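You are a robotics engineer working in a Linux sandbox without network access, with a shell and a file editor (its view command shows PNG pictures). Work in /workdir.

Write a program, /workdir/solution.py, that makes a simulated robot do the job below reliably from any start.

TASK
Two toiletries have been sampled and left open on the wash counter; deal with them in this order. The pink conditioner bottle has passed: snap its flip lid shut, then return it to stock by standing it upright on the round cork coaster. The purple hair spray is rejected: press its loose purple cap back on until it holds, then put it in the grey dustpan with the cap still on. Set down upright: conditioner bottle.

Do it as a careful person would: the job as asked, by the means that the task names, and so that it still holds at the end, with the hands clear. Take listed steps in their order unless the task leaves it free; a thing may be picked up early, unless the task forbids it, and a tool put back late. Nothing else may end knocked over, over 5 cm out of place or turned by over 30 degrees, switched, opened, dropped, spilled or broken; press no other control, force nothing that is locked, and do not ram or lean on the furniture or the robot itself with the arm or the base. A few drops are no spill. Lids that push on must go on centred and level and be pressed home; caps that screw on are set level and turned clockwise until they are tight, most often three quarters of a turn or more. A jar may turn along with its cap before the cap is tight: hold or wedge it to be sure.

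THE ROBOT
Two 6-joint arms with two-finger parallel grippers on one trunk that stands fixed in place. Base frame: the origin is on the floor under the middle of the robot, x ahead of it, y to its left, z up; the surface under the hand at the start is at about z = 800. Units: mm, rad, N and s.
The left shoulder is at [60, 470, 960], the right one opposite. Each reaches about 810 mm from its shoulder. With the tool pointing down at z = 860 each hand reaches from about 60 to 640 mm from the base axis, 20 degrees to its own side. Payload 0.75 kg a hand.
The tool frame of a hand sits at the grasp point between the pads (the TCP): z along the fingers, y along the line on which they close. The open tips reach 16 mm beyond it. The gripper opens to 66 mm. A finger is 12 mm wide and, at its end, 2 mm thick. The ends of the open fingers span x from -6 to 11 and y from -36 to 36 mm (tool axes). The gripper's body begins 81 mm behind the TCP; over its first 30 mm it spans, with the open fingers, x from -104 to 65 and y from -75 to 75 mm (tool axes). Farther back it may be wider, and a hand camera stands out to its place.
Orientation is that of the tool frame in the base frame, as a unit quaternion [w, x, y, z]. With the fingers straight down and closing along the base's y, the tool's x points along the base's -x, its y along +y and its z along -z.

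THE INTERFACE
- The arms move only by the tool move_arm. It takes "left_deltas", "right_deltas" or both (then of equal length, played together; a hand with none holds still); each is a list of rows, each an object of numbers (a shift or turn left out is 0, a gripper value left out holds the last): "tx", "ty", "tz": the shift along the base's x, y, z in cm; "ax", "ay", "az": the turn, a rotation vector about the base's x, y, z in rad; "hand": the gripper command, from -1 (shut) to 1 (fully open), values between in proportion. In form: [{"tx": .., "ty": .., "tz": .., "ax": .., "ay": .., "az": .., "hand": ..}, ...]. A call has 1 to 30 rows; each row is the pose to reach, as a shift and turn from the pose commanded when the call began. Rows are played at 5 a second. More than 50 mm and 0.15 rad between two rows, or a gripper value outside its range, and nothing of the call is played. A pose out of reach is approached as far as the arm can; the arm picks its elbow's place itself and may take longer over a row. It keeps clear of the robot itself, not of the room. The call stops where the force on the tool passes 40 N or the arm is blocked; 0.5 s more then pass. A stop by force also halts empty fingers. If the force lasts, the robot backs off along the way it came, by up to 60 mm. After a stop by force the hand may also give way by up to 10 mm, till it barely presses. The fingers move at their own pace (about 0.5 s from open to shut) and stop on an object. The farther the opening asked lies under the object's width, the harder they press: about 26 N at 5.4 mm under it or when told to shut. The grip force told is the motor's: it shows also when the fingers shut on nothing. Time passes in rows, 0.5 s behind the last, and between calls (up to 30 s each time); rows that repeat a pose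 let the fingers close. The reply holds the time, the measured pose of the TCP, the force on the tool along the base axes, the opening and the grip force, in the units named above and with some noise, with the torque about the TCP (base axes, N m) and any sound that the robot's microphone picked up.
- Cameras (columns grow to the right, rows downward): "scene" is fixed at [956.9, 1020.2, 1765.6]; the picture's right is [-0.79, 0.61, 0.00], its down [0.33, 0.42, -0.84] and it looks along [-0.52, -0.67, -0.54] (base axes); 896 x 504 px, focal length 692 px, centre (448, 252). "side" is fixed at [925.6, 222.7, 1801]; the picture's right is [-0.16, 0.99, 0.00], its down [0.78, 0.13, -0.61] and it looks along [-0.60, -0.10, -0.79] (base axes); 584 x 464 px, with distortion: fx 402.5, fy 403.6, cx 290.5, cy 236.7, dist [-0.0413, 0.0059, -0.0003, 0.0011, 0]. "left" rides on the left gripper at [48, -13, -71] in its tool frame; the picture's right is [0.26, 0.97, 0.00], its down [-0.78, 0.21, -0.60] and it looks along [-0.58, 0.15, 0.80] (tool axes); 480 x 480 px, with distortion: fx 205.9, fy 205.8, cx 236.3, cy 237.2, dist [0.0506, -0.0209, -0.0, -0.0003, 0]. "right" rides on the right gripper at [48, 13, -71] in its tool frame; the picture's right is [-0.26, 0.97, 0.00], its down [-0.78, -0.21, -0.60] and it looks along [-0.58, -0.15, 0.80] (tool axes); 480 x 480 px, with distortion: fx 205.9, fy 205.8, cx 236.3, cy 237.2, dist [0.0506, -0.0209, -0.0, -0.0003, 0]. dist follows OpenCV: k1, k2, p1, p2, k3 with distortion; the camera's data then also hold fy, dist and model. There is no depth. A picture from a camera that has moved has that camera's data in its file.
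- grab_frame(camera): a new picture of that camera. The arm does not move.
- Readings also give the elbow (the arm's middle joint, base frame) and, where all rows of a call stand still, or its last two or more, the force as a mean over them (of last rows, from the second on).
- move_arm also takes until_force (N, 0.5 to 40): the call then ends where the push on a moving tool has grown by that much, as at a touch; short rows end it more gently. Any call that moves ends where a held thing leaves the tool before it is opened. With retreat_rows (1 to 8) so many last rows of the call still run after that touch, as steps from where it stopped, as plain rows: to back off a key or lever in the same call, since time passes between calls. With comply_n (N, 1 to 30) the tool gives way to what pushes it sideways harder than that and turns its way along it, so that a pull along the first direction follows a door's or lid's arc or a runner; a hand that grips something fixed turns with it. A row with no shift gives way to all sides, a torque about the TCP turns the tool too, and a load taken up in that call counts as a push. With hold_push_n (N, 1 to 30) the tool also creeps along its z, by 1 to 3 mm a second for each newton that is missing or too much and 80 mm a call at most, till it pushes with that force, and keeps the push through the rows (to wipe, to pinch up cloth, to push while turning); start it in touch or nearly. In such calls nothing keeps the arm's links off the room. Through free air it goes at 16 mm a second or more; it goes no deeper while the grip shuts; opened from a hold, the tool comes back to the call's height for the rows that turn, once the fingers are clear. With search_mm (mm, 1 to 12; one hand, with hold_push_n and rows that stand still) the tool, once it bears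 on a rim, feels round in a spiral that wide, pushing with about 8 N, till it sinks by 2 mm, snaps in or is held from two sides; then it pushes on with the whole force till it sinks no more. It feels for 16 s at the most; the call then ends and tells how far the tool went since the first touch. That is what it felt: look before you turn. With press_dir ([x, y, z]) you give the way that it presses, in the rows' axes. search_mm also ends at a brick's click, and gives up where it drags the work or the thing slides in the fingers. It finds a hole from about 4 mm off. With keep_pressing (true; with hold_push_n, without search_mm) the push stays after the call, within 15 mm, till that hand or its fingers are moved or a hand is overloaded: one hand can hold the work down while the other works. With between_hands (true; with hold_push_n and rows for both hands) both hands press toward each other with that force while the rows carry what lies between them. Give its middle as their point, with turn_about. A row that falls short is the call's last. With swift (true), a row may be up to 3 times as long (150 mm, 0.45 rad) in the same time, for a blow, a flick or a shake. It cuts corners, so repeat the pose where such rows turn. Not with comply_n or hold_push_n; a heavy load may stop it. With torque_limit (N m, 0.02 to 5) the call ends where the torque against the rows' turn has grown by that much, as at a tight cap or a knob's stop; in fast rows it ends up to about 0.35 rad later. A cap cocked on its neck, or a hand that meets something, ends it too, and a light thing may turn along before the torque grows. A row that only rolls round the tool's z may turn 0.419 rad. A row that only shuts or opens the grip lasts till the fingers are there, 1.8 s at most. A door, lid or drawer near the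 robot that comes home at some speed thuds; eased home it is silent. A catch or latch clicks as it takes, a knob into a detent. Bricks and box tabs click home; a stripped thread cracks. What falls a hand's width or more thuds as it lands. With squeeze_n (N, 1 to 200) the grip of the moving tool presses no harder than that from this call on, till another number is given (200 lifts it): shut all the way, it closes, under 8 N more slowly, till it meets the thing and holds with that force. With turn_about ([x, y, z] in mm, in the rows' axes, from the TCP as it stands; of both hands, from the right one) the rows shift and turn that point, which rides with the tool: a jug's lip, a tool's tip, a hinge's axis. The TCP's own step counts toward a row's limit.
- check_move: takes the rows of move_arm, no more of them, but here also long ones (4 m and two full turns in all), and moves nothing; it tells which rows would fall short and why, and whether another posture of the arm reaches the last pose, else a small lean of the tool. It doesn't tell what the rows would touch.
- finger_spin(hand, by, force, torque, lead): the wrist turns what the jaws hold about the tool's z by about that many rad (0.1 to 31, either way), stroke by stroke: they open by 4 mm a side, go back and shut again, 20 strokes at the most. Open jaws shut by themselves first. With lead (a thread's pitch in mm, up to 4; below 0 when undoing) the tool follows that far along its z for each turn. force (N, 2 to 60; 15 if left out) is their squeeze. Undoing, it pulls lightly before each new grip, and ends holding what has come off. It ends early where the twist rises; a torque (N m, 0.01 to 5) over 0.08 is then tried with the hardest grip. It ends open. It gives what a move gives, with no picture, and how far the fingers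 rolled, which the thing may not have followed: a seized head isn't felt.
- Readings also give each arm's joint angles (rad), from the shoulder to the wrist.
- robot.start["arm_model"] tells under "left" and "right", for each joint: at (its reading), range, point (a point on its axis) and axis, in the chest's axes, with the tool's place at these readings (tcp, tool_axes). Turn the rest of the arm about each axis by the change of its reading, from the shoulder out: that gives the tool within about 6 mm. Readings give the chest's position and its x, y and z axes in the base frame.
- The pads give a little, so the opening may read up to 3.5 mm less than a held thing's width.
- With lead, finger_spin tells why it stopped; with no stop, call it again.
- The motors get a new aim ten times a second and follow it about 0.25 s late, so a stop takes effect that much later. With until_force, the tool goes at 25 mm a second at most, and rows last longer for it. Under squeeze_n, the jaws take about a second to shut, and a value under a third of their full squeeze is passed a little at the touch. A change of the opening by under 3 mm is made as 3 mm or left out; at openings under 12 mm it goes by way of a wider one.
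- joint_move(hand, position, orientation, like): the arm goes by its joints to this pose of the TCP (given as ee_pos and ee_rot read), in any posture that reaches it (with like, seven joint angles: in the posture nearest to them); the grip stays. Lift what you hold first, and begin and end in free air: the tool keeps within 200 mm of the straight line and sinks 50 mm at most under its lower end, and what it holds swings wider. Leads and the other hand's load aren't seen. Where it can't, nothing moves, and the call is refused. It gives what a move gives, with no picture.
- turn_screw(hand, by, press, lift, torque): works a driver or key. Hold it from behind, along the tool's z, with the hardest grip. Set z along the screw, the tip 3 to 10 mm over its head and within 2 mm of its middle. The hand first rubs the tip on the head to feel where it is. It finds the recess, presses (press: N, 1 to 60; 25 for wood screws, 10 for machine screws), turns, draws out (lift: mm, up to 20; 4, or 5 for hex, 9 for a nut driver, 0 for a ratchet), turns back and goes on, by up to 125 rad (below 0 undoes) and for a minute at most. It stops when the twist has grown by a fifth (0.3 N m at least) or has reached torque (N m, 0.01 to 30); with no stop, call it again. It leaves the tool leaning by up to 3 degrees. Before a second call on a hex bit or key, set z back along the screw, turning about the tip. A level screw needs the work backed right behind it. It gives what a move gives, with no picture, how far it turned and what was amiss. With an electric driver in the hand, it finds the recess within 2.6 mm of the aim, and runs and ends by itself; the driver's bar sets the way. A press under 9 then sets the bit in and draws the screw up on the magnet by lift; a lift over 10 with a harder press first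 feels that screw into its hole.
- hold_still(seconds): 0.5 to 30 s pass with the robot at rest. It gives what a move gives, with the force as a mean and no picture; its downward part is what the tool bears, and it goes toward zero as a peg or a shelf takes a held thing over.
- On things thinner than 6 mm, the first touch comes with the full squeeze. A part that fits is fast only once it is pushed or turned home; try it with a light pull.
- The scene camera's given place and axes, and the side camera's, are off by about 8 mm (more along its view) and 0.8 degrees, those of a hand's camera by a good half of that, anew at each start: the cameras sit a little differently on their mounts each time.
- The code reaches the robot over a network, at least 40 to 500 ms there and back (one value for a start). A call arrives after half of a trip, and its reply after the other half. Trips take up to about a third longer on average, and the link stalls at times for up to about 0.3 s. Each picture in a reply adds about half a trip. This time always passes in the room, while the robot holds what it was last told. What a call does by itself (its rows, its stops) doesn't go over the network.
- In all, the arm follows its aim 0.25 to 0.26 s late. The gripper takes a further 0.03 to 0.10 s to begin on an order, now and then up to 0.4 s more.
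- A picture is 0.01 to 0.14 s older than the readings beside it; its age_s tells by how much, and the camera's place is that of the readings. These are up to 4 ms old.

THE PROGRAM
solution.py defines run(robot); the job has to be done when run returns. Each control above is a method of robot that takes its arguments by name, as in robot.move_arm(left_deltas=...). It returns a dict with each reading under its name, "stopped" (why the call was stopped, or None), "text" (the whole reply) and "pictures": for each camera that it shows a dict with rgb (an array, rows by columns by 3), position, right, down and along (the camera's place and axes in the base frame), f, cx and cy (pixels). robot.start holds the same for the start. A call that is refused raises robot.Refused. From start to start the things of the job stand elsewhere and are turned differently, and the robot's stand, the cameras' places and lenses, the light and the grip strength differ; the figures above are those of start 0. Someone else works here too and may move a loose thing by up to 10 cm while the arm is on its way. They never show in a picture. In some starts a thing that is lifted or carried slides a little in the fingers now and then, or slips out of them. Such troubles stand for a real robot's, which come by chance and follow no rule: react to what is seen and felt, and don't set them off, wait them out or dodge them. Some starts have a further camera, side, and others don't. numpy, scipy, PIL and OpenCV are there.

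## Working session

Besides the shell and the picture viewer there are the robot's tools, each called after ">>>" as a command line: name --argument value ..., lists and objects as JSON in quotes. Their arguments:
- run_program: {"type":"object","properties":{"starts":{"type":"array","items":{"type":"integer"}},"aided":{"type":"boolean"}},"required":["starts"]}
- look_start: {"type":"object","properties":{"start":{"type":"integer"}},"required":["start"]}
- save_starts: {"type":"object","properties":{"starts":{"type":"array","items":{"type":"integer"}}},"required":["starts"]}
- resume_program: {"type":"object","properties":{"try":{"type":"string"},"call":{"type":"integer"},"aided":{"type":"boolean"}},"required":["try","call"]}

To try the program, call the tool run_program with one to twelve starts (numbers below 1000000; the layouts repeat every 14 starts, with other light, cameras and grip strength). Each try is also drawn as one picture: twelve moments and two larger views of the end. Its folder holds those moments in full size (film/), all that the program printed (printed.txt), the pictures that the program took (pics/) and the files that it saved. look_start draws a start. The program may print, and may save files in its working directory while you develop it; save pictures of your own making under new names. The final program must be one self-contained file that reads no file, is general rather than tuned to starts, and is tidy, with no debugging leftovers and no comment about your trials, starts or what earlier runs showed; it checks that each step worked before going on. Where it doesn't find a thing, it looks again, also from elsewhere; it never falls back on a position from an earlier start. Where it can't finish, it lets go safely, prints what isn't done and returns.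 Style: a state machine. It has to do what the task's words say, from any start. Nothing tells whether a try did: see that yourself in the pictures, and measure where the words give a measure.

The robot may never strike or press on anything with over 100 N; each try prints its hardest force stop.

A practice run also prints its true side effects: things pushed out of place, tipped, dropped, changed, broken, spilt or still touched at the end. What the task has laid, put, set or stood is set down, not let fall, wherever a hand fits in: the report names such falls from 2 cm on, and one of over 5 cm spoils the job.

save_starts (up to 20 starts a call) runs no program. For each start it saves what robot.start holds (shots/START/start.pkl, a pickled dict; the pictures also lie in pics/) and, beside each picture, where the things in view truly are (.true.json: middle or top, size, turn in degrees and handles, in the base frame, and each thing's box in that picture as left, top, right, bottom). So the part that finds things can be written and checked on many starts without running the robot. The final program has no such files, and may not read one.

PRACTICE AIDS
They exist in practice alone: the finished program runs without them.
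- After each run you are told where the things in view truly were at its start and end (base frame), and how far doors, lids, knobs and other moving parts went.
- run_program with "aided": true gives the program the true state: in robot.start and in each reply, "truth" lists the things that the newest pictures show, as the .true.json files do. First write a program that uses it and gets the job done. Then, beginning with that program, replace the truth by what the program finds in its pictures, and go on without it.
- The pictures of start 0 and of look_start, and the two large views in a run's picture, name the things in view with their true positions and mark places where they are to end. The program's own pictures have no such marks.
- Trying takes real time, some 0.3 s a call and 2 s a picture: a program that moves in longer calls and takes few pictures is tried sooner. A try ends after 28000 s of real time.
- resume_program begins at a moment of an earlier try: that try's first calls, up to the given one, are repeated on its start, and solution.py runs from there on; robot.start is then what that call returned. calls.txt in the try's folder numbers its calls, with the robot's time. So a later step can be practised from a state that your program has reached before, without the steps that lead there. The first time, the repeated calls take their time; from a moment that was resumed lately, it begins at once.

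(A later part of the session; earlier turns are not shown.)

```bash
cd /workdir; cat dev/p1_vision.py
```

```text
"""Shut the conditioner and stand it on the coaster; cap the hair spray and put it in the dustpan.

Things are found by their colours and then measured by fitting their outlines to the pictures.
Lengths are in mm and angles in rad, in the robot's base frame.
"""
from collections import Counter
from dataclasses import dataclass, replace

import cv2
import numpy as np
from scipy.spatial.transform import Rotation

COUNTER = 800.0
WORK_AREA = ((200, 720), (-620, 520))
UP = np.array([0.0, 0.0, 1.0])
DEG = np.pi / 180


# ---------------------------------------------------------------- geometry

def unit(v):
    return np.asarray(v, float) / np.linalg.norm(v)


def heading(yaw):
    return np.array([np.cos(yaw), np.sin(yaw), 0.0])


def bearing(v):
    return np.arctan2(v[1], v[0])


def apart(a, b):
    """Distance between two points, seen from above."""
    return np.hypot(a[0] - b[0], a[1] - b[1])


def turn(vector):
    return cv2.Rodrigues(np.asarray(vector, float))[0]


def rotvec(matrix):
    return Rotation.from_matrix(matrix).as_rotvec()


def angle_between(a, b):
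    return np.linalg.norm(rotvec(a @ b.T))


def righting(axis):
    """The rotation vector that stands an axis upright."""
    across = np.cross(axis, UP)
    return across * np.arccos(np.clip(axis[2], -1, 1)) / max(np.linalg.norm(across), 1e-9)


def tool(yaw, pitch):
    """Orientation of a hand that points along yaw, raised by pitch from straight down."""
    return Rotation.from_euler("ZY", [yaw, np.pi - pitch]).as_matrix()


def ramp(x, low, high):
    return np.clip((x - low) / (high - low), 0, 1)


def grid(*axes):
    return np.stack(np.meshgrid(*axes, indexing="ij"), -1).reshape(-1, len(axes)).astype(float)


AROUND = np.r_[grid([-11, 11], [-11, 11], [-11, 11]), 22 * np.eye(3), -22 * np.eye(3)]


# ---------------------------------------------------------------- shapes
# A shape is a list of convex parts, each an array of points, standing on z = 0.

def rings(*levels):
    """Convex part through the rings (z, radius) or (z, half depth, half width, squareness)."""
    angle = np.linspace(0, 2 * np.pi, 40, endpoint=False)
    circle = np.c_[np.cos(angle), np.sin(angle)]
    points = []
    for z, *size in levels:
        depth, width, power = size if len(size) == 3 else (size[0], size[0], 2)
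        ring = np.sign(circle) * np.abs(circle) ** (2 / power) * [depth, width]
        points.append(np.c_[ring, np.full(len(ring), z)])
    return np.concatenate(points)


def finger(opening, side, whole=False):
    """One finger in the tool frame: its tapering end, or all of it."""
    points = [grid([-1.9, 7.8], [0, 2], [16.5]), grid([-16.8, 16.4], [4, 19.5], [-25])]
    if whole:
        points.append(grid([-20, 24], [2, 45], [-55]))
    return (np.concatenate(points) + [0, opening / 2, 0]) * [1, side, 1]


@dataclass(frozen=True, eq=False)
class Kind:
    """What a thing looks like. Each probe is (weight, colour, points that should show it)."""
    name: str
    parts: list
    colour: str
    probes: list
    radius: float
    height: float
    round: bool = True
    layered: bool = False
    least_fit: float = 0.58


HINGE = np.array([21.0, 0.0, 196.0])
FLIP_LID = rings((194.3, 20.4), (203.4, 20.4), (204.8, 19.2)) - HINGE
LID_MIDDLE = 3.6
CAP_SEAT = 122.5

BOTTLE = Kind(
    "conditioner bottle",
    [rings((0, 19.7, 34.6, 2.5), (6, 22.2, 38, 2.5), (137, 22.2, 38, 2.5), (147, 20.7, 36.8, 2.5),
           (157, 17.4, 30.4, 2.4)),
     rings((157, 17.4, 30.4, 2.4), (168, 19.6, 21.7, 2.2), (180, 16.8)),
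     rings((179.3, 20.4), (194.9, 20.4)),
     rings((194, 4.5), (200.2, 4.5))],
    "pink",
    [(0.8, "pink", grid([12], [-11, 0, 11], [135, 150, 165, 178, 190])),
     (0.2, "pink", grid([20], [-11, 0, 11], [6])),
     (-0.5, "pink", grid([0], [-50, 50], [20, 70, 120, 150, 175])),
     (-0.3, "pink", grid([50], [-12, 12], [-4]))],
    radius=38, height=205, round=False, least_fit=0.5)

CAP = Kind(
    "purple cap",
    [rings((0, 22.8), (39, 23), (41.1, 22.2), (43, 20))],
    "purple",
    [(1.0, "purple", np.r_[grid([18], [-13, 0, 13], [7, 21, 35]), grid([-12, 5], [-11, 11], [43])]),
     (-0.4, "purple", grid([0], [-33, 33], [10, 35])),
     (-0.7, "solid", np.r_[grid([36], [-12, 12], [-4]), grid([-32], [-12, 12], [51])])],
    radius=24, height=43)

CAN_BODY = rings((3, 22.6), (119, 22.6))
CAN_FRONT = grid([16], [-14, 0, 14], [10, 30, 50, 70, 90, 110])
CAN_PROBES = [(0.35, "solid", CAN_FRONT),
              (-1.0, "pink", CAN_FRONT),
              (0.35, "purplish", grid([19], [-12, 0, 12], [114])),
              (0.2, "purplish", grid([19], [-12, 0, 12], [8])),
              (-0.45, "solid", grid([0], [-33, 33], [25, 55, 85, 115])),
              (-0.15, "purple", grid([36], [-12, 12], [-4]))]

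CAN = Kind(
    "hair spray",
    [CAN_BODY, rings((119, 22.6), (122, 22.2), (131, 19.4), (138.5, 16.1), (142, 16.1)),
     rings((146, 6.8), (154, 6.8))],
    None,
    CAN_PROBES + [(0.2, "solid", grid([14], [-9, 0, 9], [130, 138])),
                  (-0.6, "purple", grid([-4, 6], [-7, 7], [140, 152]))],
    radius=24, height=154, layered=True)

CAPPED_CAN = Kind(
    "hair spray",
    [np.r_[CAN_BODY, CAP.parts[0] + CAP_SEAT * UP]],
    None,
    CAN_PROBES + [(0.5, "purple", grid([18], [-12, 0, 12], [132, 145, 158])),
                  (-0.3, "purple", grid([-32], [-12, 12], [174]))],
    radius=24, height=166)

COASTER = Kind(
    "coaster",
    [rings((0, 50), (6, 50))],
    "cork",
    [(1.0, "cork", rings((6, 41))[::2]), (-1.0, "cork", rings((3, 61))[::2])],
    radius=50, height=6, least_fit=0.45)

PAN_LIP, PAN_BACK, PAN_END, PAN_HALF_WIDTH = -133.5, 78.5, 208.5, 120.5
PAN_SHADOW = 15.0
DUSTPAN = Kind(
    "dustpan",
    [np.r_[grid([PAN_LIP, PAN_BACK + PAN_SHADOW], [-PAN_HALF_WIDTH, PAN_HALF_WIDTH], [0, 1.5]),
           grid([30, PAN_BACK], [-120, 120], [50.7])],
     np.r_[grid([PAN_BACK], [-10.5, 10.5], [41.5, 51]), grid([196], [-10.5, 10.5], [49, 58.5]),
           grid([PAN_END], [-4, 4], [54.5])]],
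    "solid",
    [(0.6, "grey", grid([-70, -35, 0, 30], [-80, -40, 0, 40, 80], [5])),
     (0.4, "dark", grid([-122, -103], [-100, -50, 0, 50, 100], [3])),
     (0.2, "solid", grid([120, 140, 160, 180], [0], [50])),
     (-0.4, "solid", np.r_[grid([-152], [-100, -50, 0, 50, 100], [0]), grid([-115], [-140, 140], [0])])],
    radius=120, height=64, round=False, least_fit=0.42)


@dataclass
class Thing:
    """A thing as last seen: the middle of its foot, its yaw and the angle of its flip lid.

    lean is the turn of the picture that makes it stand upright; fit and colour tell, from 0 to 1,
    how well its outline and its colours were matched. A latched lid is known to be shut.
    """
    kind: Kind
    foot: np.ndarray
    yaw: float = 0.0
    lid: float = 0.0
    lean: np.ndarray = None
    fit: float = 0.0
    colour: float = 0.0
    latched: bool = False

    @property
    def sure(self):
        return self.fit > self.kind.least_fit and self.colour > 0.35

    def point(self, local):
        return self.foot + np.asarray(local, float) @ turn(self.yaw * UP).T

    def local(self, point):
        return (point - self.foot) @ turn(self.yaw * UP)

    def lid_point(self, along, out, angle):
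        """A point so far along the flip lid from its hinge and so far out of it, at a lid angle."""
        return self.point(HINGE + turn([0, angle, 0]) @ [-along, 0, out])

    def local_parts(self):
        lid = [FLIP_LID @ turn([0, self.lid, 0]).T + HINGE] if self.kind is BOTTLE else []
        return self.kind.parts + lid


# ---------------------------------------------------------------- pictures

GREY_SLOPE = 0.27  # white and grey things lose so much red as they gain blue, which leaves them no tint


def lookup(image, pixels):
    """Values of an image at any array of pixel positions; zero outside it."""
    flat = pixels.reshape(len(pixels), -1, 2).astype(np.float32)
    blocks = [cv2.remap(image, flat[i:i + 30000], None, cv2.INTER_LINEAR) for i in range(0, len(flat), 30000)]
    return np.concatenate(blocks).reshape(pixels.shape[:-1] + image.shape[2:])


class View:
    """A picture freed of distortion, with maps of the colours that matter.

    For a hand's camera, arm supplies the true place of the camera on the hand and the lean by
    which the hand differs from its readings.
    """

    def __init__(self, picture, arm=None):
        self.focal = np.array([picture["f"], picture.get("fy", picture["f"])])
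        self.centre = np.array([picture["cx"], picture["cy"]])
        self.axes = np.array([picture["right"], picture["down"], picture["along"]], float)
        self.origin = np.array(picture["position"], float)
        rgb = np.asarray(picture["rgb"])[..., :3].astype(np.float32)
        free = np.ones(rgb.shape[:2], np.float32)
        if picture.get("dist") is not None:
            lens = np.r_[np.c_[np.diag(self.focal), self.centre], [[0, 0, 1]]]
            rgb, free = (cv2.undistort(a, lens, np.array(picture["dist"], float)) for a in (rgb, free))
        self.rgb = cv2.GaussianBlur(rgb, (0, 0), 0.7)
        self.free = (free > 0.99).astype(np.float32)
        self.on_hand, self.pivot, self.lean = arm is not None, self.origin, np.zeros(2)
        if arm:
            self.pivot, self.lean = arm.pos, arm.lean
            self.origin = self.origin + arm.read_rot @ arm.mount
        self.colours = self.classify()

    def project(self, points):
        seen = (points - self.origin) @ self.axes.T
        return seen[..., :2] / np.maximum(seen[..., 2:], 8.0) * self.focal + self.centre

    def tilted(self, points, lean):
        """Where points appear to lie for a hand that leans by so much more than it reads."""
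        return self.pivot + (points - self.pivot) @ turn([lean[0], lean[1], 0])

    def parts(self, thing):
        lean = self.lean if thing.lean is None else thing.lean
        return [self.tilted(thing.point(part), lean) for part in thing.local_parts()]

    def silhouette(self, parts):
        mask = np.zeros_like(self.free)
        for part in parts:
            cv2.fillConvexPoly(mask, cv2.convexHull(np.int32(self.project(part).round())), 1)
        return mask

    def hide(self, parts):
        """Take no notice of what lies behind these parts."""
        self.free = self.free * (1 - self.silhouette(parts))
        self.colours = {name: value * self.free for name, value in self.colours.items()}

    def tones(self):
        """Tint, blue and lightness as logarithms, against the bare counter so that the light cancels.

        The counter's colour is taken where it is not overexposed, and is continued where it is.
        """
        red, green, blue = np.moveaxis(np.log(self.rgb + 4), 2, 0)
        tint, blue, light = red - green + GREY_SLOPE * (blue - green), blue - green, green
        burnt = ramp(self.rgb, 244, 253)
        pixels = self.project(grid(np.arange(240, 620, 8), np.arange(-500, 400, 8), [COUNTER]))
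        pixels = pixels[(lookup(self.free, pixels) > 0.99) & (np.abs(lookup(tint, pixels)) < 0.22)]
        if len(pixels) < 200:
            pixels = grid(np.arange(0, light.shape[1], 8), np.arange(0, light.shape[0], 8))
        spoilt = lookup(burnt, pixels).max(1) > 0
        brightest = pixels[np.lexsort([-lookup(light, pixels), spoilt])[:max(np.sum(~spoilt) // 4, 40)]]
        tint = tint - np.median(lookup(tint, brightest))
        blue = blue - np.percentile(lookup(blue, brightest), max(50 - 60 * spoilt.mean(), 22))

        lost = burnt[..., 1] * np.maximum(blue, 0)
        tint, blue, light = tint - (1 + GREY_SLOPE) * lost, blue - lost, light + lost
        tint -= burnt[..., 0] * np.minimum(tint, 0)
        return tint, blue, light - np.percentile(lookup(light, pixels), 87)

    def classify(self):
        """Colour maps from 0 to 1. Overexposed red may be any redder than it shows."""
        tint, blue, light = self.tones()
        violet = (1 + GREY_SLOPE) * blue - tint
        plain, burnt = ramp(tint, 0.12, 0.06), ramp(self.rgb[..., 0], 240, 250)
        pink = (ramp(tint + 0.1 * burnt, 0.2, 0.35) * ramp(violet - 0.22 * light - 0.3 * burnt, 0.41, 0.29)
                * ramp(blue, -0.1, 0.05))
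        maps = {
            "pink": pink,
            "purple": ramp(tint, 0.07, 0.2) * ramp(violet, -0.06, 0.06) * (1 - pink),
            "cork": ramp(tint + 0.1 * burnt, 0.06, 0.12) * ramp(blue, -0.06, -0.15) * ramp(light, -1.0, -0.75),
            "grey": plain * ramp(light, -0.9, -0.7) * ramp(light, -0.1, -0.25) * ramp(blue, 0.0, 0.08),
            "dark": plain * ramp(light, -0.6, -0.85) * ramp(light, -1.9, -1.6),
            "solid": 1 - plain * ramp(light, -0.4, -0.17),
        }
        maps["purplish"] = cv2.dilate(ramp(tint, 0.05, 0.13) * ramp(violet, -0.05, 0.05), np.ones((3, 3)))
        return {name: (value * self.free).astype(np.float32) for name, value in maps.items()}


class Outline:
    """Points along the visible outline of a shape, with the picture's edges across them."""

    def __init__(self, view, parts, layered=False):
        pixels = view.project(np.concatenate(parts)).astype(np.float32)
        starts = np.cumsum([0] + [len(part) for part in parts])
        hulls = [i + cv2.convexHull(pixels[i:j], returnPoints=False)[:, 0] for i, j in zip(starts, starts[1:])]
        a, b = np.concatenate(hulls), np.concatenate([np.roll(hull, -1) for hull in hulls])
        step = pixels[b] - pixels[a]
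        length = np.linalg.norm(step, axis=1) + 1e-6
        normal = step[:, ::-1] * [1, -1] / length[:, None]
        length = np.minimum(length, 600)
        ends = np.cumsum(length)
        marks = np.arange(0, ends[-1], 2.0)
        edge = np.minimum(np.searchsorted(ends, marks), len(ends) - 1)
        share = ((ends[edge] - marks) / length[edge])[:, None]
        at = pixels[b[edge]] - share * step[edge]

        firsts = np.cumsum([0] + [len(hull) for hull in hulls[:-1]])
        beyond = (at + 0.7 * normal[edge]) @ normal.T - (pixels[a] * normal).sum(1)
        clear = np.maximum.reduceat(beyond, firsts, axis=1) > 0
        if layered:
            clear[:, 0] = True
        keep = clear.all(1)
        for offset in (3, -3):
            keep &= lookup(view.free, at + offset * normal[edge]) > 0.99
        keep = np.flatnonzero(keep)
        keep = keep[::1 + len(keep) // 240]
        self.view, self.at, self.share = view, at[keep], share[keep]
        self.a, self.b, self.normal = a[edge[keep]], b[edge[keep]], normal[edge[keep]]

    def blend(self, values):
        """Values given at the shape's points, carried over to the points of the outline."""
        return values[self.a] * self.share + values[self.b] * (1 - self.share)

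    def offsets(self, parts):
        """How far outward, in pixels, the outline's points lie when the shape has moved."""
        return ((self.blend(self.view.project(np.concatenate(parts))) - self.at) * self.normal).sum(1)

    def edges(self, reach, cue):
        """Place and strength of the edges within reach; cue marks what the inside looks like."""
        steps = np.arange(-reach - 3, reach + 4)
        pixels = self.at[:, None] + steps[:, None] * self.normal[:, None]
        along = 1.5 * self.normal[:, None, ::-1] * [1, -1]
        rgb = sum(lookup(self.view.rgb, pixels + k * along) for k in (-1, 0, 1)) / 3
        change = np.linalg.norm(rgb[:, 2:] - rgb[:, :-2], axis=2)
        before, here, after = change[:, 1:-3], change[:, 2:-2], change[:, 3:-1]
        contrast = here / (rgb[:, 3:-3].mean(2) + 25)
        strength = contrast ** 2 / (contrast ** 2 + 0.12 ** 2) * ((here > before) & (here >= after))
        free = lookup(self.view.free, pixels)
        strength *= free[:, :-6] * free[:, 6:]
        if cue is not None:
            inside = lookup(cue, pixels)
            strength *= np.clip(0.2 + 1.5 * (inside[:, :-6] - inside[:, 6:]), 0.1, 1)
        peak = 0.5 * (before - after) / np.minimum(before - 2 * here + after, -1e-6)
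        return steps[3:-3] + np.clip(peak, -0.5, 0.5), strength


def fit_outline(view, shape, guess, spread, reach, cue, usable, layered=False):
    """Adjust the parameters of shape(), known to within spread, until its outline lies on edges.

    Only the outline between usable points of the shape counts. Returns the parameters and the
    share of that outline which found an edge.
    """
    guess, spread = np.array(guess, float), np.array(spread, float)
    free = np.flatnonzero(spread)
    x = guess.copy()
    for blurs in ((reach / 3, reach / 4, reach / 6), (reach / 6, 3, 2.5), (2, 1.5, 1.2), (1.2, 1, 1)):
        outline = Outline(view, shape(x), layered)
        if len(outline.at) < 16:
            return x, 0.0
        where, strength = outline.edges(int(3 * blurs[0] + 3), cue)
        use = usable(outline)
        nudges = np.diag(spread / 100)[free]
        slope = np.column_stack([100 * outline.offsets(shape(x + nudge)) for nudge in nudges])
        strain, move = (x - guess)[free] / spread[free], np.zeros(len(free))
        for blur in np.maximum(np.repeat(blurs, 3), 1):
            miss = where - (slope @ move)[:, None]
            pull = strength * np.exp(-0.5 * (miss / blur) ** 2)
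            found = use * pull.sum(1) / (pull.sum(1) + 0.15)
            weighted = slope.T * found * 0.3 / blur ** 2
            miss = (pull * miss).sum(1) / (pull.sum(1) + 1e-9)
            move += np.linalg.solve(weighted @ slope + np.eye(len(free)), weighted @ miss - strain - move)
        x[free] += move * spread[free]
    return x, found.sum() / max(use.sum(), 16)


def find_mount(view, arm):
    """How far a hand's camera sits from where it is taken to be, judged by the fingertips."""
    fingers = [finger(arm.opening, side) for side in (1, -1)]
    dark = np.clip(1 - view.rgb.mean(2) / 100, 0, 1)

    def shape(shift):
        return [arm.pos + (part + arm.mount - shift) @ arm.read_rot.T for part in fingers]

    def near_tips(outline):
        return outline.blend(np.concatenate(fingers))[:, 2] > -15

    fits = [fit_outline(view, shape, guess, [4, 4, 4], 24, dark, near_tips)
            for guess in grid([-4, 0, 4], [-4, 0, 4], [0])]
    return max(fits, key=lambda fit: fit[1])


def colour_score(view, kind, feet, yaws, lean, close=False):
    """How well the colours agree with a thing at each of these places, as far as it is in view.

    In a close view the fingers and their shadows surround the thing, so only its own colours count.
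    """
    if kind is not DUSTPAN:
        yaws = np.arctan2(view.origin[1] - feet[:, 1], view.origin[0] - feet[:, 0])
    cos, sin = np.cos(yaws)[:, None], np.sin(yaws)[:, None]
    score, shown = np.zeros(len(feet)), np.zeros(len(feet))
    for weight, colour, points in kind.probes:
        if close and weight < 0:
            continue
        x, y, z = points.T
        spots = feet[:, None] + np.dstack([x * cos - y * sin, x * sin + y * cos, z + 0 * cos])
        pixels = view.project(view.tilted(spots, lean))
        score += weight * lookup(view.colours[colour], pixels).mean(1)
        shown += max(weight, 0) * lookup(view.free, pixels).mean(1)
    return score, shown


def pink_covered(view, bottle):
    """The share of the pink at and around a bottle's silhouette that lies inside it."""
    inside = view.silhouette(view.parts(bottle))
    size = 1 + 2 * int(0.6 * np.sqrt(inside.sum()))
    around = cv2.blur(inside, (size, size)) > 1e-5
    pink = view.colours["pink"]
    return (pink * cv2.dilate(inside, np.ones((5, 5)))).sum() / (pink[around].sum() + 1)


def pink_head(view, bottle):
    """The share of a bottle's neck and lid that is pink, if they look big enough to judge by."""
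    head = view.silhouette(view.parts(bottle)[1:]) * view.free
    return (view.colours["pink"] * head).sum() / max(head.sum(), 4000)


def measure(view, thing, slack=10.0, yaw_slack=8 * DEG, tilt_slack=2 * DEG, held=False):
    """The thing with its outline fitted to the view, starting from where it is thought to be.

    A standing thing shows how the hand leans; a held one has a lean of its own. Between the
    fingers, shade and gloss take the colour from a thing's edges, so there any edge counts.
    """
    kind = thing.kind
    distance = np.linalg.norm(thing.foot + 0.7 * kind.height * UP - view.origin)
    tilt_slack *= view.on_hand and max(kind.height, kind.radius) > distance / 5
    cue = None if apart(thing.foot, view.pivot) < 20 and distance < 110 else view.colours.get(kind.colour)

    def placed(x):
        return replace(thing, foot=x[:3], lean=x[3:5], yaw=x[5], lid=x[6])

    def off_label(outline):
        height = outline.blend(np.concatenate(thing.local_parts()))[:, 2]
        return (height < 14) | (height > 112) | (kind is not BOTTLE)

    guess = [*thing.foot, *(thing.lean if held else view.lean), thing.yaw, thing.lid]
    spread = [slack, slack, min(slack, 7) * view.on_hand, tilt_slack, tilt_slack,
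              yaw_slack * (not kind.round), 0.8 * slack * DEG * (kind is BOTTLE and not thing.latched)]
    reach = np.clip(1.5 * slack * view.focal[0] / distance, 9, 36)
    x, fit = fit_outline(view, lambda x: view.parts(placed(x)), guess, spread, reach, cue, off_label, kind.layered)
    score, shown = colour_score(view, kind, x[None, :3], x[5:6], x[3:5], close=distance < 160)
    colour = score[0] / max(shown[0], 0.3 if distance < 160 else 0.7)
    if kind is BOTTLE:
        colour = max(colour, pink_head(view, placed(x))) * pink_covered(view, placed(x))
    return replace(placed(x), fit=fit, colour=colour)


def best(matches):
    return max((m for m in matches if m and m.sure), key=lambda m: m.fit ** 2 * m.colour, default=None)


def with_lid_found(view, bottle):
    """The bottle with the hinge side and lid angle that best explain the pink around its top."""
    gain = (view.colours["pink"] - 0.4 * view.free) * (1 - view.silhouette(view.parts(bottle)[:-1]))
    options = [replace(bottle, yaw=bottle.yaw + spin, lid=lid)
               for spin, lid in grid([0, np.pi], np.arange(0, 151, 6) * DEG)]
    gains = np.array([(gain * view.silhouette(view.parts(option)[-1:])).sum() for option in options])
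    return options[np.argmax(gains)]


def colour_peaks(view, kind, places, spacing):
    """The few places (x, y, z, yaw), some way apart, at which the colours agree best with a thing."""
    if len(places) == 0:
        return
    score, shown = colour_score(view, kind, places[:, :3], places[:, 3], view.lean)
    scores = score / np.sqrt(np.maximum(shown, 0.3))
    least = max(0.2, 0.5 * scores.max())
    for _ in range(4):
        if scores.max() >= least:
            peak = places[np.argmax(scores)]
            scores[np.linalg.norm(places[:, :3] - peak[:3], axis=1) < spacing] = 0
            yield Thing(kind, peak[:3], peak[3])


def matches_at(view, guess):
    """Matches for a thing near a guess; a bottle may be turned any way and have its lid at any angle."""
    if guess.kind is BOTTLE:
        bodies = [measure(view, Thing(BOTTLE, guess.foot, yaw), yaw_slack=20 * DEG)
                  for yaw in np.arange(0, 180, 45) * DEG]
        bodies = sorted(bodies, key=lambda body: -body.fit)[:2]
        return [measure(view, with_lid_found(view, body), yaw_slack=10 * DEG) for body in bodies]
    if guess.kind is DUSTPAN:
        return [measure(view, replace(guess, yaw=guess.yaw + spin), 15) for spin in (-5 * DEG, 0, 5 * DEG)]
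    return [measure(view, guess)]


def search(view, kind, near=None, within=160):
    """The best match for a kind of thing standing on the counter, anywhere or near a point."""
    step = 12 if kind is DUSTPAN else 5
    yaws = np.arange(0, 360, 12) * DEG if kind is DUSTPAN else [0]
    places = grid(np.arange(*WORK_AREA[0], step), np.arange(*WORK_AREA[1], step), [COUNTER], yaws)
    if near is not None:
        places = places[apart(places.T, near) < within]
    match = best(match for peak in colour_peaks(view, kind, places, 25) for match in matches_at(view, peak))
    return match and best([match, *matches_at(view, replace(match, foot=np.r_[match.foot[:2], COUNTER]))])


def remeasure_load(view, expected, ahead):
    """The best match for a held thing, which may have slid down in the fingers or toward their tips."""
    def starting_at(downs, outs, slack, tilt_slack):
        feet = [expected.foot - down * UP + out * ahead for down, out in grid(downs, outs)]
        return [measure(view, replace(expected, foot=foot), slack, 2 * DEG, tilt_slack, held=True) for foot in feet]

    seen = best(starting_at([0], [0], 3, 1.5 * DEG))
    slid = best(starting_at(np.arange(6, 37, 6), [0], 4, 2 * DEG))
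    if seen is None or slid and slid.fit > seen.fit + 0.04:
        seen = best([seen, slid])
    if seen is None or seen.fit < 0.62:
        seen = best([seen, *starting_at(np.arange(0, 49, 8), [-10, 0, 10, 20], 7, 7 * DEG)])
    return seen


def remeasure(view, known, loosely):
    """The best match for a thing close to its known place; loosely, when the hand has come far."""
    def starting_at(feet, slack):
        yaw_slack, tilt_slack = (8 if known.lid > 22 * DEG else 2) * DEG, (2 if loosely else 1) * DEG
        matches = [measure(view, replace(known, foot=foot), slack, yaw_slack, tilt_slack) for foot in feet]
        return [match for match in matches if abs(match.foot[2] - COUNTER) < 26]

    seen = best(starting_at([known.foot], 3.5) + starting_at([known.foot], 10))
    if loosely and (seen is None or seen.fit < 0.76):
        span = np.arange(-32, 33, 4)
        peaks = colour_peaks(view, known.kind, np.r_[known.foot, known.yaw] + grid(span, span, span, [0]), 12)
        seen = best([seen, *starting_at([*(known.foot + AROUND), *(peak.foot for peak in peaks)], 10)])
    if seen is None or seen.fit < 0.76:
        seen = best([seen, *starting_at((seen if seen and loosely else known).foot + AROUND / 3, 3.5)])
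    if seen and known.kind is BOTTLE and not known.latched and seen.fit < 0.75:
        seen = best([seen, measure(view, with_lid_found(view, seen), 3.5, 2 * DEG, DEG)])
    return seen
```

```bash
cd /workdir; cat dev/p2_motion.py
```

```text
# ---------------------------------------------------------------- arms

class Setback(Exception):
    """A step went otherwise than planned, so the scene has to be looked at afresh."""


class Moved(Setback):
    """A thing is no longer where it was."""


UPPER_ARM, FOREARM, WRIST_TO_TCP = 305.9, 300.0, 200.0
OPEN = 66.0
CLEAR_HEIGHT = 1100.0
FINGERTIP = np.array([5.0, 0.0, 16.5])
HAND_BODY = np.r_[grid(np.linspace(-104, 65, 8), np.linspace(-75, 75, 7), [-81, -111]),
                  grid([-20, 24], [-75, -55, 55, 75], [-62]),
                  grid([35, 62], [-35, 0, 35], [-62]),
                  grid([-45, 0, 45], [-45, 0, 45], [-150, -200])]


def line(start, end, step, spin_step=0.09):
    """Evenly spaced poses (position, orientation) after start, up to end."""
    shift, spin = end[0] - start[0], rotvec(end[1] @ start[1].T)
    count = int(np.ceil(max(np.linalg.norm(shift) / step, np.linalg.norm(spin) / spin_step, 1)))
    return [(start[0] + t * shift, turn(t * spin) @ start[1]) for t in np.arange(1, count + 1) / count]


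def polyline(stops, step, spin_step=0.09):
    """The poses of line() through several stops, of which repeated ones are skipped."""
    legs = [(a, b) for a, b in zip(stops, stops[1:]) if np.abs(a[0] - b[0]).max() + np.abs(a[1] - b[1]).max() > 1e-6]
    return [pose for leg in legs for pose in line(*leg, step, spin_step)] or stops[-1:]


def backed(pose, distance):
    """The pose drawn back along the fingers."""
    return pose[0] - distance * pose[1][:, 2], pose[1]


class Arm:
    """One arm, moved so as to make up for its soft joints, with its camera and its load.

    lean is the turn from the hand's readings to its true attitude; poses given to the arm are true
    ones. aim is the pose that the motors hold, and lag how far the three big joints trail it.
    """

    def __init__(self, robot, side):
        self.robot, self.side = robot, side
        self.shoulder = np.array([60.0, 470.0 if side == "left" else -470.0, 960.0])
        self.lean, self.mount, self.mount_fit = np.zeros(2), np.zeros(3), 0.55
        self.load, self.heard = None, ""
        self.read(robot.start)
        self.home = self.pose
        self.guess_aim()

    def guess_aim(self):
        self.lag = self.friction(self.joints(self.pos, self.read_rot)).mean(0)
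        self.aim = self.led(self.pos, self.read_rot, self.lag)

    def read(self, reply):
        w, x, y, z = reply[f"{self.side}_ee_rot"]
        self.pos = np.array(reply[f"{self.side}_ee_pos"], float)
        self.read_rot = Rotation.from_quat([x, y, z, w]).as_matrix()
        self.opening = reply[f"{self.side}_opening"]
        self.angles = reply[f"{self.side}_joint angles"]
        self.heard += str(reply.get("heard", ""))

    @property
    def rot(self):
        return turn([*self.lean, 0]) @ self.read_rot

    @property
    def pose(self):
        return self.pos, self.rot

    @property
    def pitch(self):
        """How far the fingers are raised from straight down, in degrees."""
        return np.arccos(-self.rot[2, 2]) / DEG

    def wrist(self, pos, rot):
        return pos - WRIST_TO_TCP * rot[:, 2] - self.shoulder

    def joints(self, pos, rot):
        """Swing of the arm, tilt of the upper arm from the vertical, and bend of the elbow."""
        wrist = self.wrist(pos, rot)
        span = np.clip(np.linalg.norm(wrist), 30, UPPER_ARM + FOREARM - 0.5)
        inner = np.arccos((UPPER_ARM ** 2 + span ** 2 - FOREARM ** 2) / (2 * UPPER_ARM * span))
        elbow = np.arccos((span ** 2 - UPPER_ARM ** 2 - FOREARM ** 2) / (2 * UPPER_ARM * FOREARM))
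        return np.array([bearing(wrist), np.arctan2(np.hypot(*wrist[:2]), wrist[2]) - inner, elbow])

    def wrist_room(self, pos, rot):
        """By how many degrees the wrist is clear of lying straight, of folding and of rolling over."""
        swing, upper, elbow = self.joints(pos, rot)
        forearm = np.sin(upper + elbow) * heading(swing) + np.cos(upper + elbow) * UP
        across = heading(swing + np.pi / 2)
        bend = np.arccos(np.clip(forearm @ rot[:, 2], -1, 1))
        forearm_roll = np.arctan2(rot[:, 2] @ across, rot[:, 2] @ np.cross(across, forearm))
        hand_roll = np.arctan2(forearm @ rot[:, 1], -forearm @ rot[:, 0])
        return min(bend, 2.0 - bend, np.pi - abs(forearm_roll), np.pi - abs(hand_roll)) / DEG

    def strain(self, pos, rot):
        """A cost that grows when the arm is stretched or folded, or its wrist has little room."""
        wrist = self.wrist(pos, rot)
        return (0.4 * max(0, np.linalg.norm(wrist) - 540) + 0.3 * max(0, 150 - np.hypot(*wrist[:2]))
                + 0.15 * max(0, 27 - self.wrist_room(pos, rot)) ** 2)

    @staticmethod
    def friction(joints):
        """The least and the most by which the three big joints trail their aim."""
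        upper, fore = np.sin(joints[1]), np.sin(joints[1] + joints[2])
        weight = (17 + (42 if upper > 0 else 15) * upper) * (0.4 + 0.6 * fore)
        elbow = (9 + 10 * fore) * (1 + max(upper, 0))
        return np.array([[-3.5, -weight, -elbow], [3.5, 12 - 5 * upper, 0]]) / 1000

    def led(self, pos, rot, lag):
        """The pose to aim at for the hand to come to this one."""
        swing, upper, _ = self.joints(pos, rot)
        across = heading(swing + np.pi / 2)
        elbow = self.shoulder + UPPER_ARM * (np.sin(upper) * heading(swing) + np.cos(upper) * UP)
        for centre, spin in ((elbow, across * lag[2]), (self.shoulder, across * lag[1]), (self.shoulder, UP * lag[0])):
            pos, rot = centre + turn(spin) @ (pos - centre), turn(spin) @ rot
        return pos, rot

    def row(self, pos, rot):
        values = np.r_[(pos - self.aim[0]) / 10, rotvec(rot @ self.aim[1].T)]
        return dict(zip(("tx", "ty", "tz", "ax", "ay", "az"), map(float, values)))

    def send(self, rows, **options):
        reply = self.robot.move_arm(**{f"{self.side}_deltas": rows}, **options)
        self.read(reply)
        return reply["stopped"]

    def reaches(self, poses):
        rows = [self.row(pos, turn([*-self.lean, 0]) @ rot) for pos, rot in poses]
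        return f"{self.side} hand would fall short" not in self.robot.check_move(**{f"{self.side}_deltas": rows})

    def follow(self, path, pressing=False):
        """Go through the poses; pressing tells that something may keep the hand from the last."""
        for first in range(0, len(path), 22):
            self.play(path[first:first + 22], pressing)
        if not pressing and np.linalg.norm(self.pos - path[-1][0]) > 25:
            raise Setback(f"the {self.side} hand fell short")

    def play(self, path, pressing):
        path = [(self.pos, self.read_rot)] + [(pos, turn([*-self.lean, 0]) @ rot) for pos, rot in path]
        joints = np.array([self.joints(*pose) for pose in path])
        lag, gone, way, aims = self.lag, np.zeros(3), np.zeros(3), []
        for pose, here, step in zip(path, joints, np.diff(joints, axis=0, append=joints[-1:])):
            gone = np.where(step * gone < 0, step, gone + step)
            way = np.where(np.abs(gone) > 0.0015, np.sign(gone), way)
            low, high = self.friction(here)
            lag = np.where(way > 0, high, np.where(way < 0, low, np.clip(lag, low, high)))
            aims.append(self.led(*pose, lag))
        stopped = self.send([self.row(*aim) for aim in polyline([self.aim, *aims], 48, 0.145)])

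        if pressing and not stopped:
            self.lag, self.aim = lag, aims[-1]
            return
        reached = self.joints(self.pos, self.read_rot)
        low, high = self.friction(reached)
        trailing = lag + (joints[-1] - reached) * (not stopped)
        slid = (np.abs(gone) > 0.004) & (np.abs(reached - joints[0]) > 0.003)
        self.lag = np.clip(np.where(slid, (trailing + 2 * lag) / 3, trailing), low - 0.002, high + 0.002)
        self.aim = self.led(self.pos, self.read_rot, self.lag)
        if stopped:
            raise Setback(f"the {self.side} arm stopped: {stopped}")

    def move(self, pose, step=20, pressing=False):
        self.follow(line(self.pose, pose, step), pressing)

    def shift(self, by, step=20):
        self.move((self.pos + by, self.rot), step)

    def unwind(self):
        """Raise a wrist that has rolled over and bring it back to its usual posture."""
        forearm_roll, bend, hand_roll = self.angles[4:]
        if bend > 0 and max(abs(forearm_roll), abs(hand_roll)) < 3.0:
            return
        above = np.r_[self.pos[:2], CLEAR_HEIGHT + 20]
        self.move((above, self.rot), pressing=True)
        if self.pos[2] < CLEAR_HEIGHT - 30:
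            raise Setback(f"the {self.side} hand cannot rise to unwind its wrist")
        rot = tool(bearing(above - self.shoulder), 30 * DEG)
        swing, upper, elbow = self.joints(above, rot)
        self.read(self.robot.joint_move(hand=self.side, position=above.tolist(),
                                        orientation=np.roll(Rotation.from_matrix(rot).as_quat(), 1).tolist(),
                                        like=[float(a) for a in (-swing, upper, 0, elbow, 0, 1.2, 0)]))
        self.guess_aim()

    def grip(self, opening, squeeze=200):
        self.send([{"hand": float(2 * opening / OPEN - 1)}] * 4, squeeze_n=squeeze)

    def hold(self, thing):
        """Note how a thing lies in the hand: its foot and its axes in the tool frame."""
        frame = turn([*thing.lean, 0]) @ self.read_rot
        self.load = (thing, (thing.foot - self.pos) @ frame, frame.T @ turn(thing.yaw * UP))

    def held(self):
        """The load as the hand's camera should see it now."""
        thing, foot, axes = self.load
        lean = righting(self.read_rot @ axes[:, 2])
        frame = turn(lean) @ self.read_rot
        return replace(thing, foot=self.pos + frame @ foot, yaw=bearing(frame @ axes[:, 0]), lean=lean[:2])

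    def pose_for(self, place, rot):
        """The pose, turned about like rot, in which the load stands upright on a place."""
        _, foot, axes = self.load
        rot = turn(righting(rot @ axes[:, 2])) @ rot
        return place - rot @ foot, rot

    def outer_points(self):
        """Points on the outside of the hand and its load, in the tool frame."""
        points = [HAND_BODY] + [finger(self.opening, side, whole=True) for side in (1, -1)]
        if self.load:
            thing, foot, axes = self.load
            points.append(foot + np.concatenate(thing.local_parts())[::2] @ axes.T)
        return np.concatenate(points)

    def look(self):
        """The view from the hand, past its fingers and its load; both are measured on the way."""
        picture = self.robot.grab_frame(camera=self.side)["pictures"][self.side]
        view = View(picture, self)
        if self.opening > OPEN - 3 and self.mount_fit < 0.82:
            mount, fit = find_mount(view, self)
            if fit > self.mount_fit:
                self.mount, self.mount_fit = mount, fit
                view = View(picture, self)
        view.hide([self.pos + finger(self.opening, side, whole=True) @ self.read_rot.T for side in (1, -1)])
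        if self.load:
            self.check_load(view)
            view.hide(view.parts(self.held()))
        return view

    def check_load(self, view):
        """Measure the load in the fingers; if it is not where it was, see how far it has slid."""
        expected = self.held()
        if self.opening < 30:
            raise Setback(f"the {expected.kind.name} slipped out")
        seen = remeasure_load(view, expected, heading(bearing(self.rot[:, 2])))
        if seen is None:
            raise Setback(f"the {expected.kind.name} is not where it was in the fingers")
        self.hold(seen)
```

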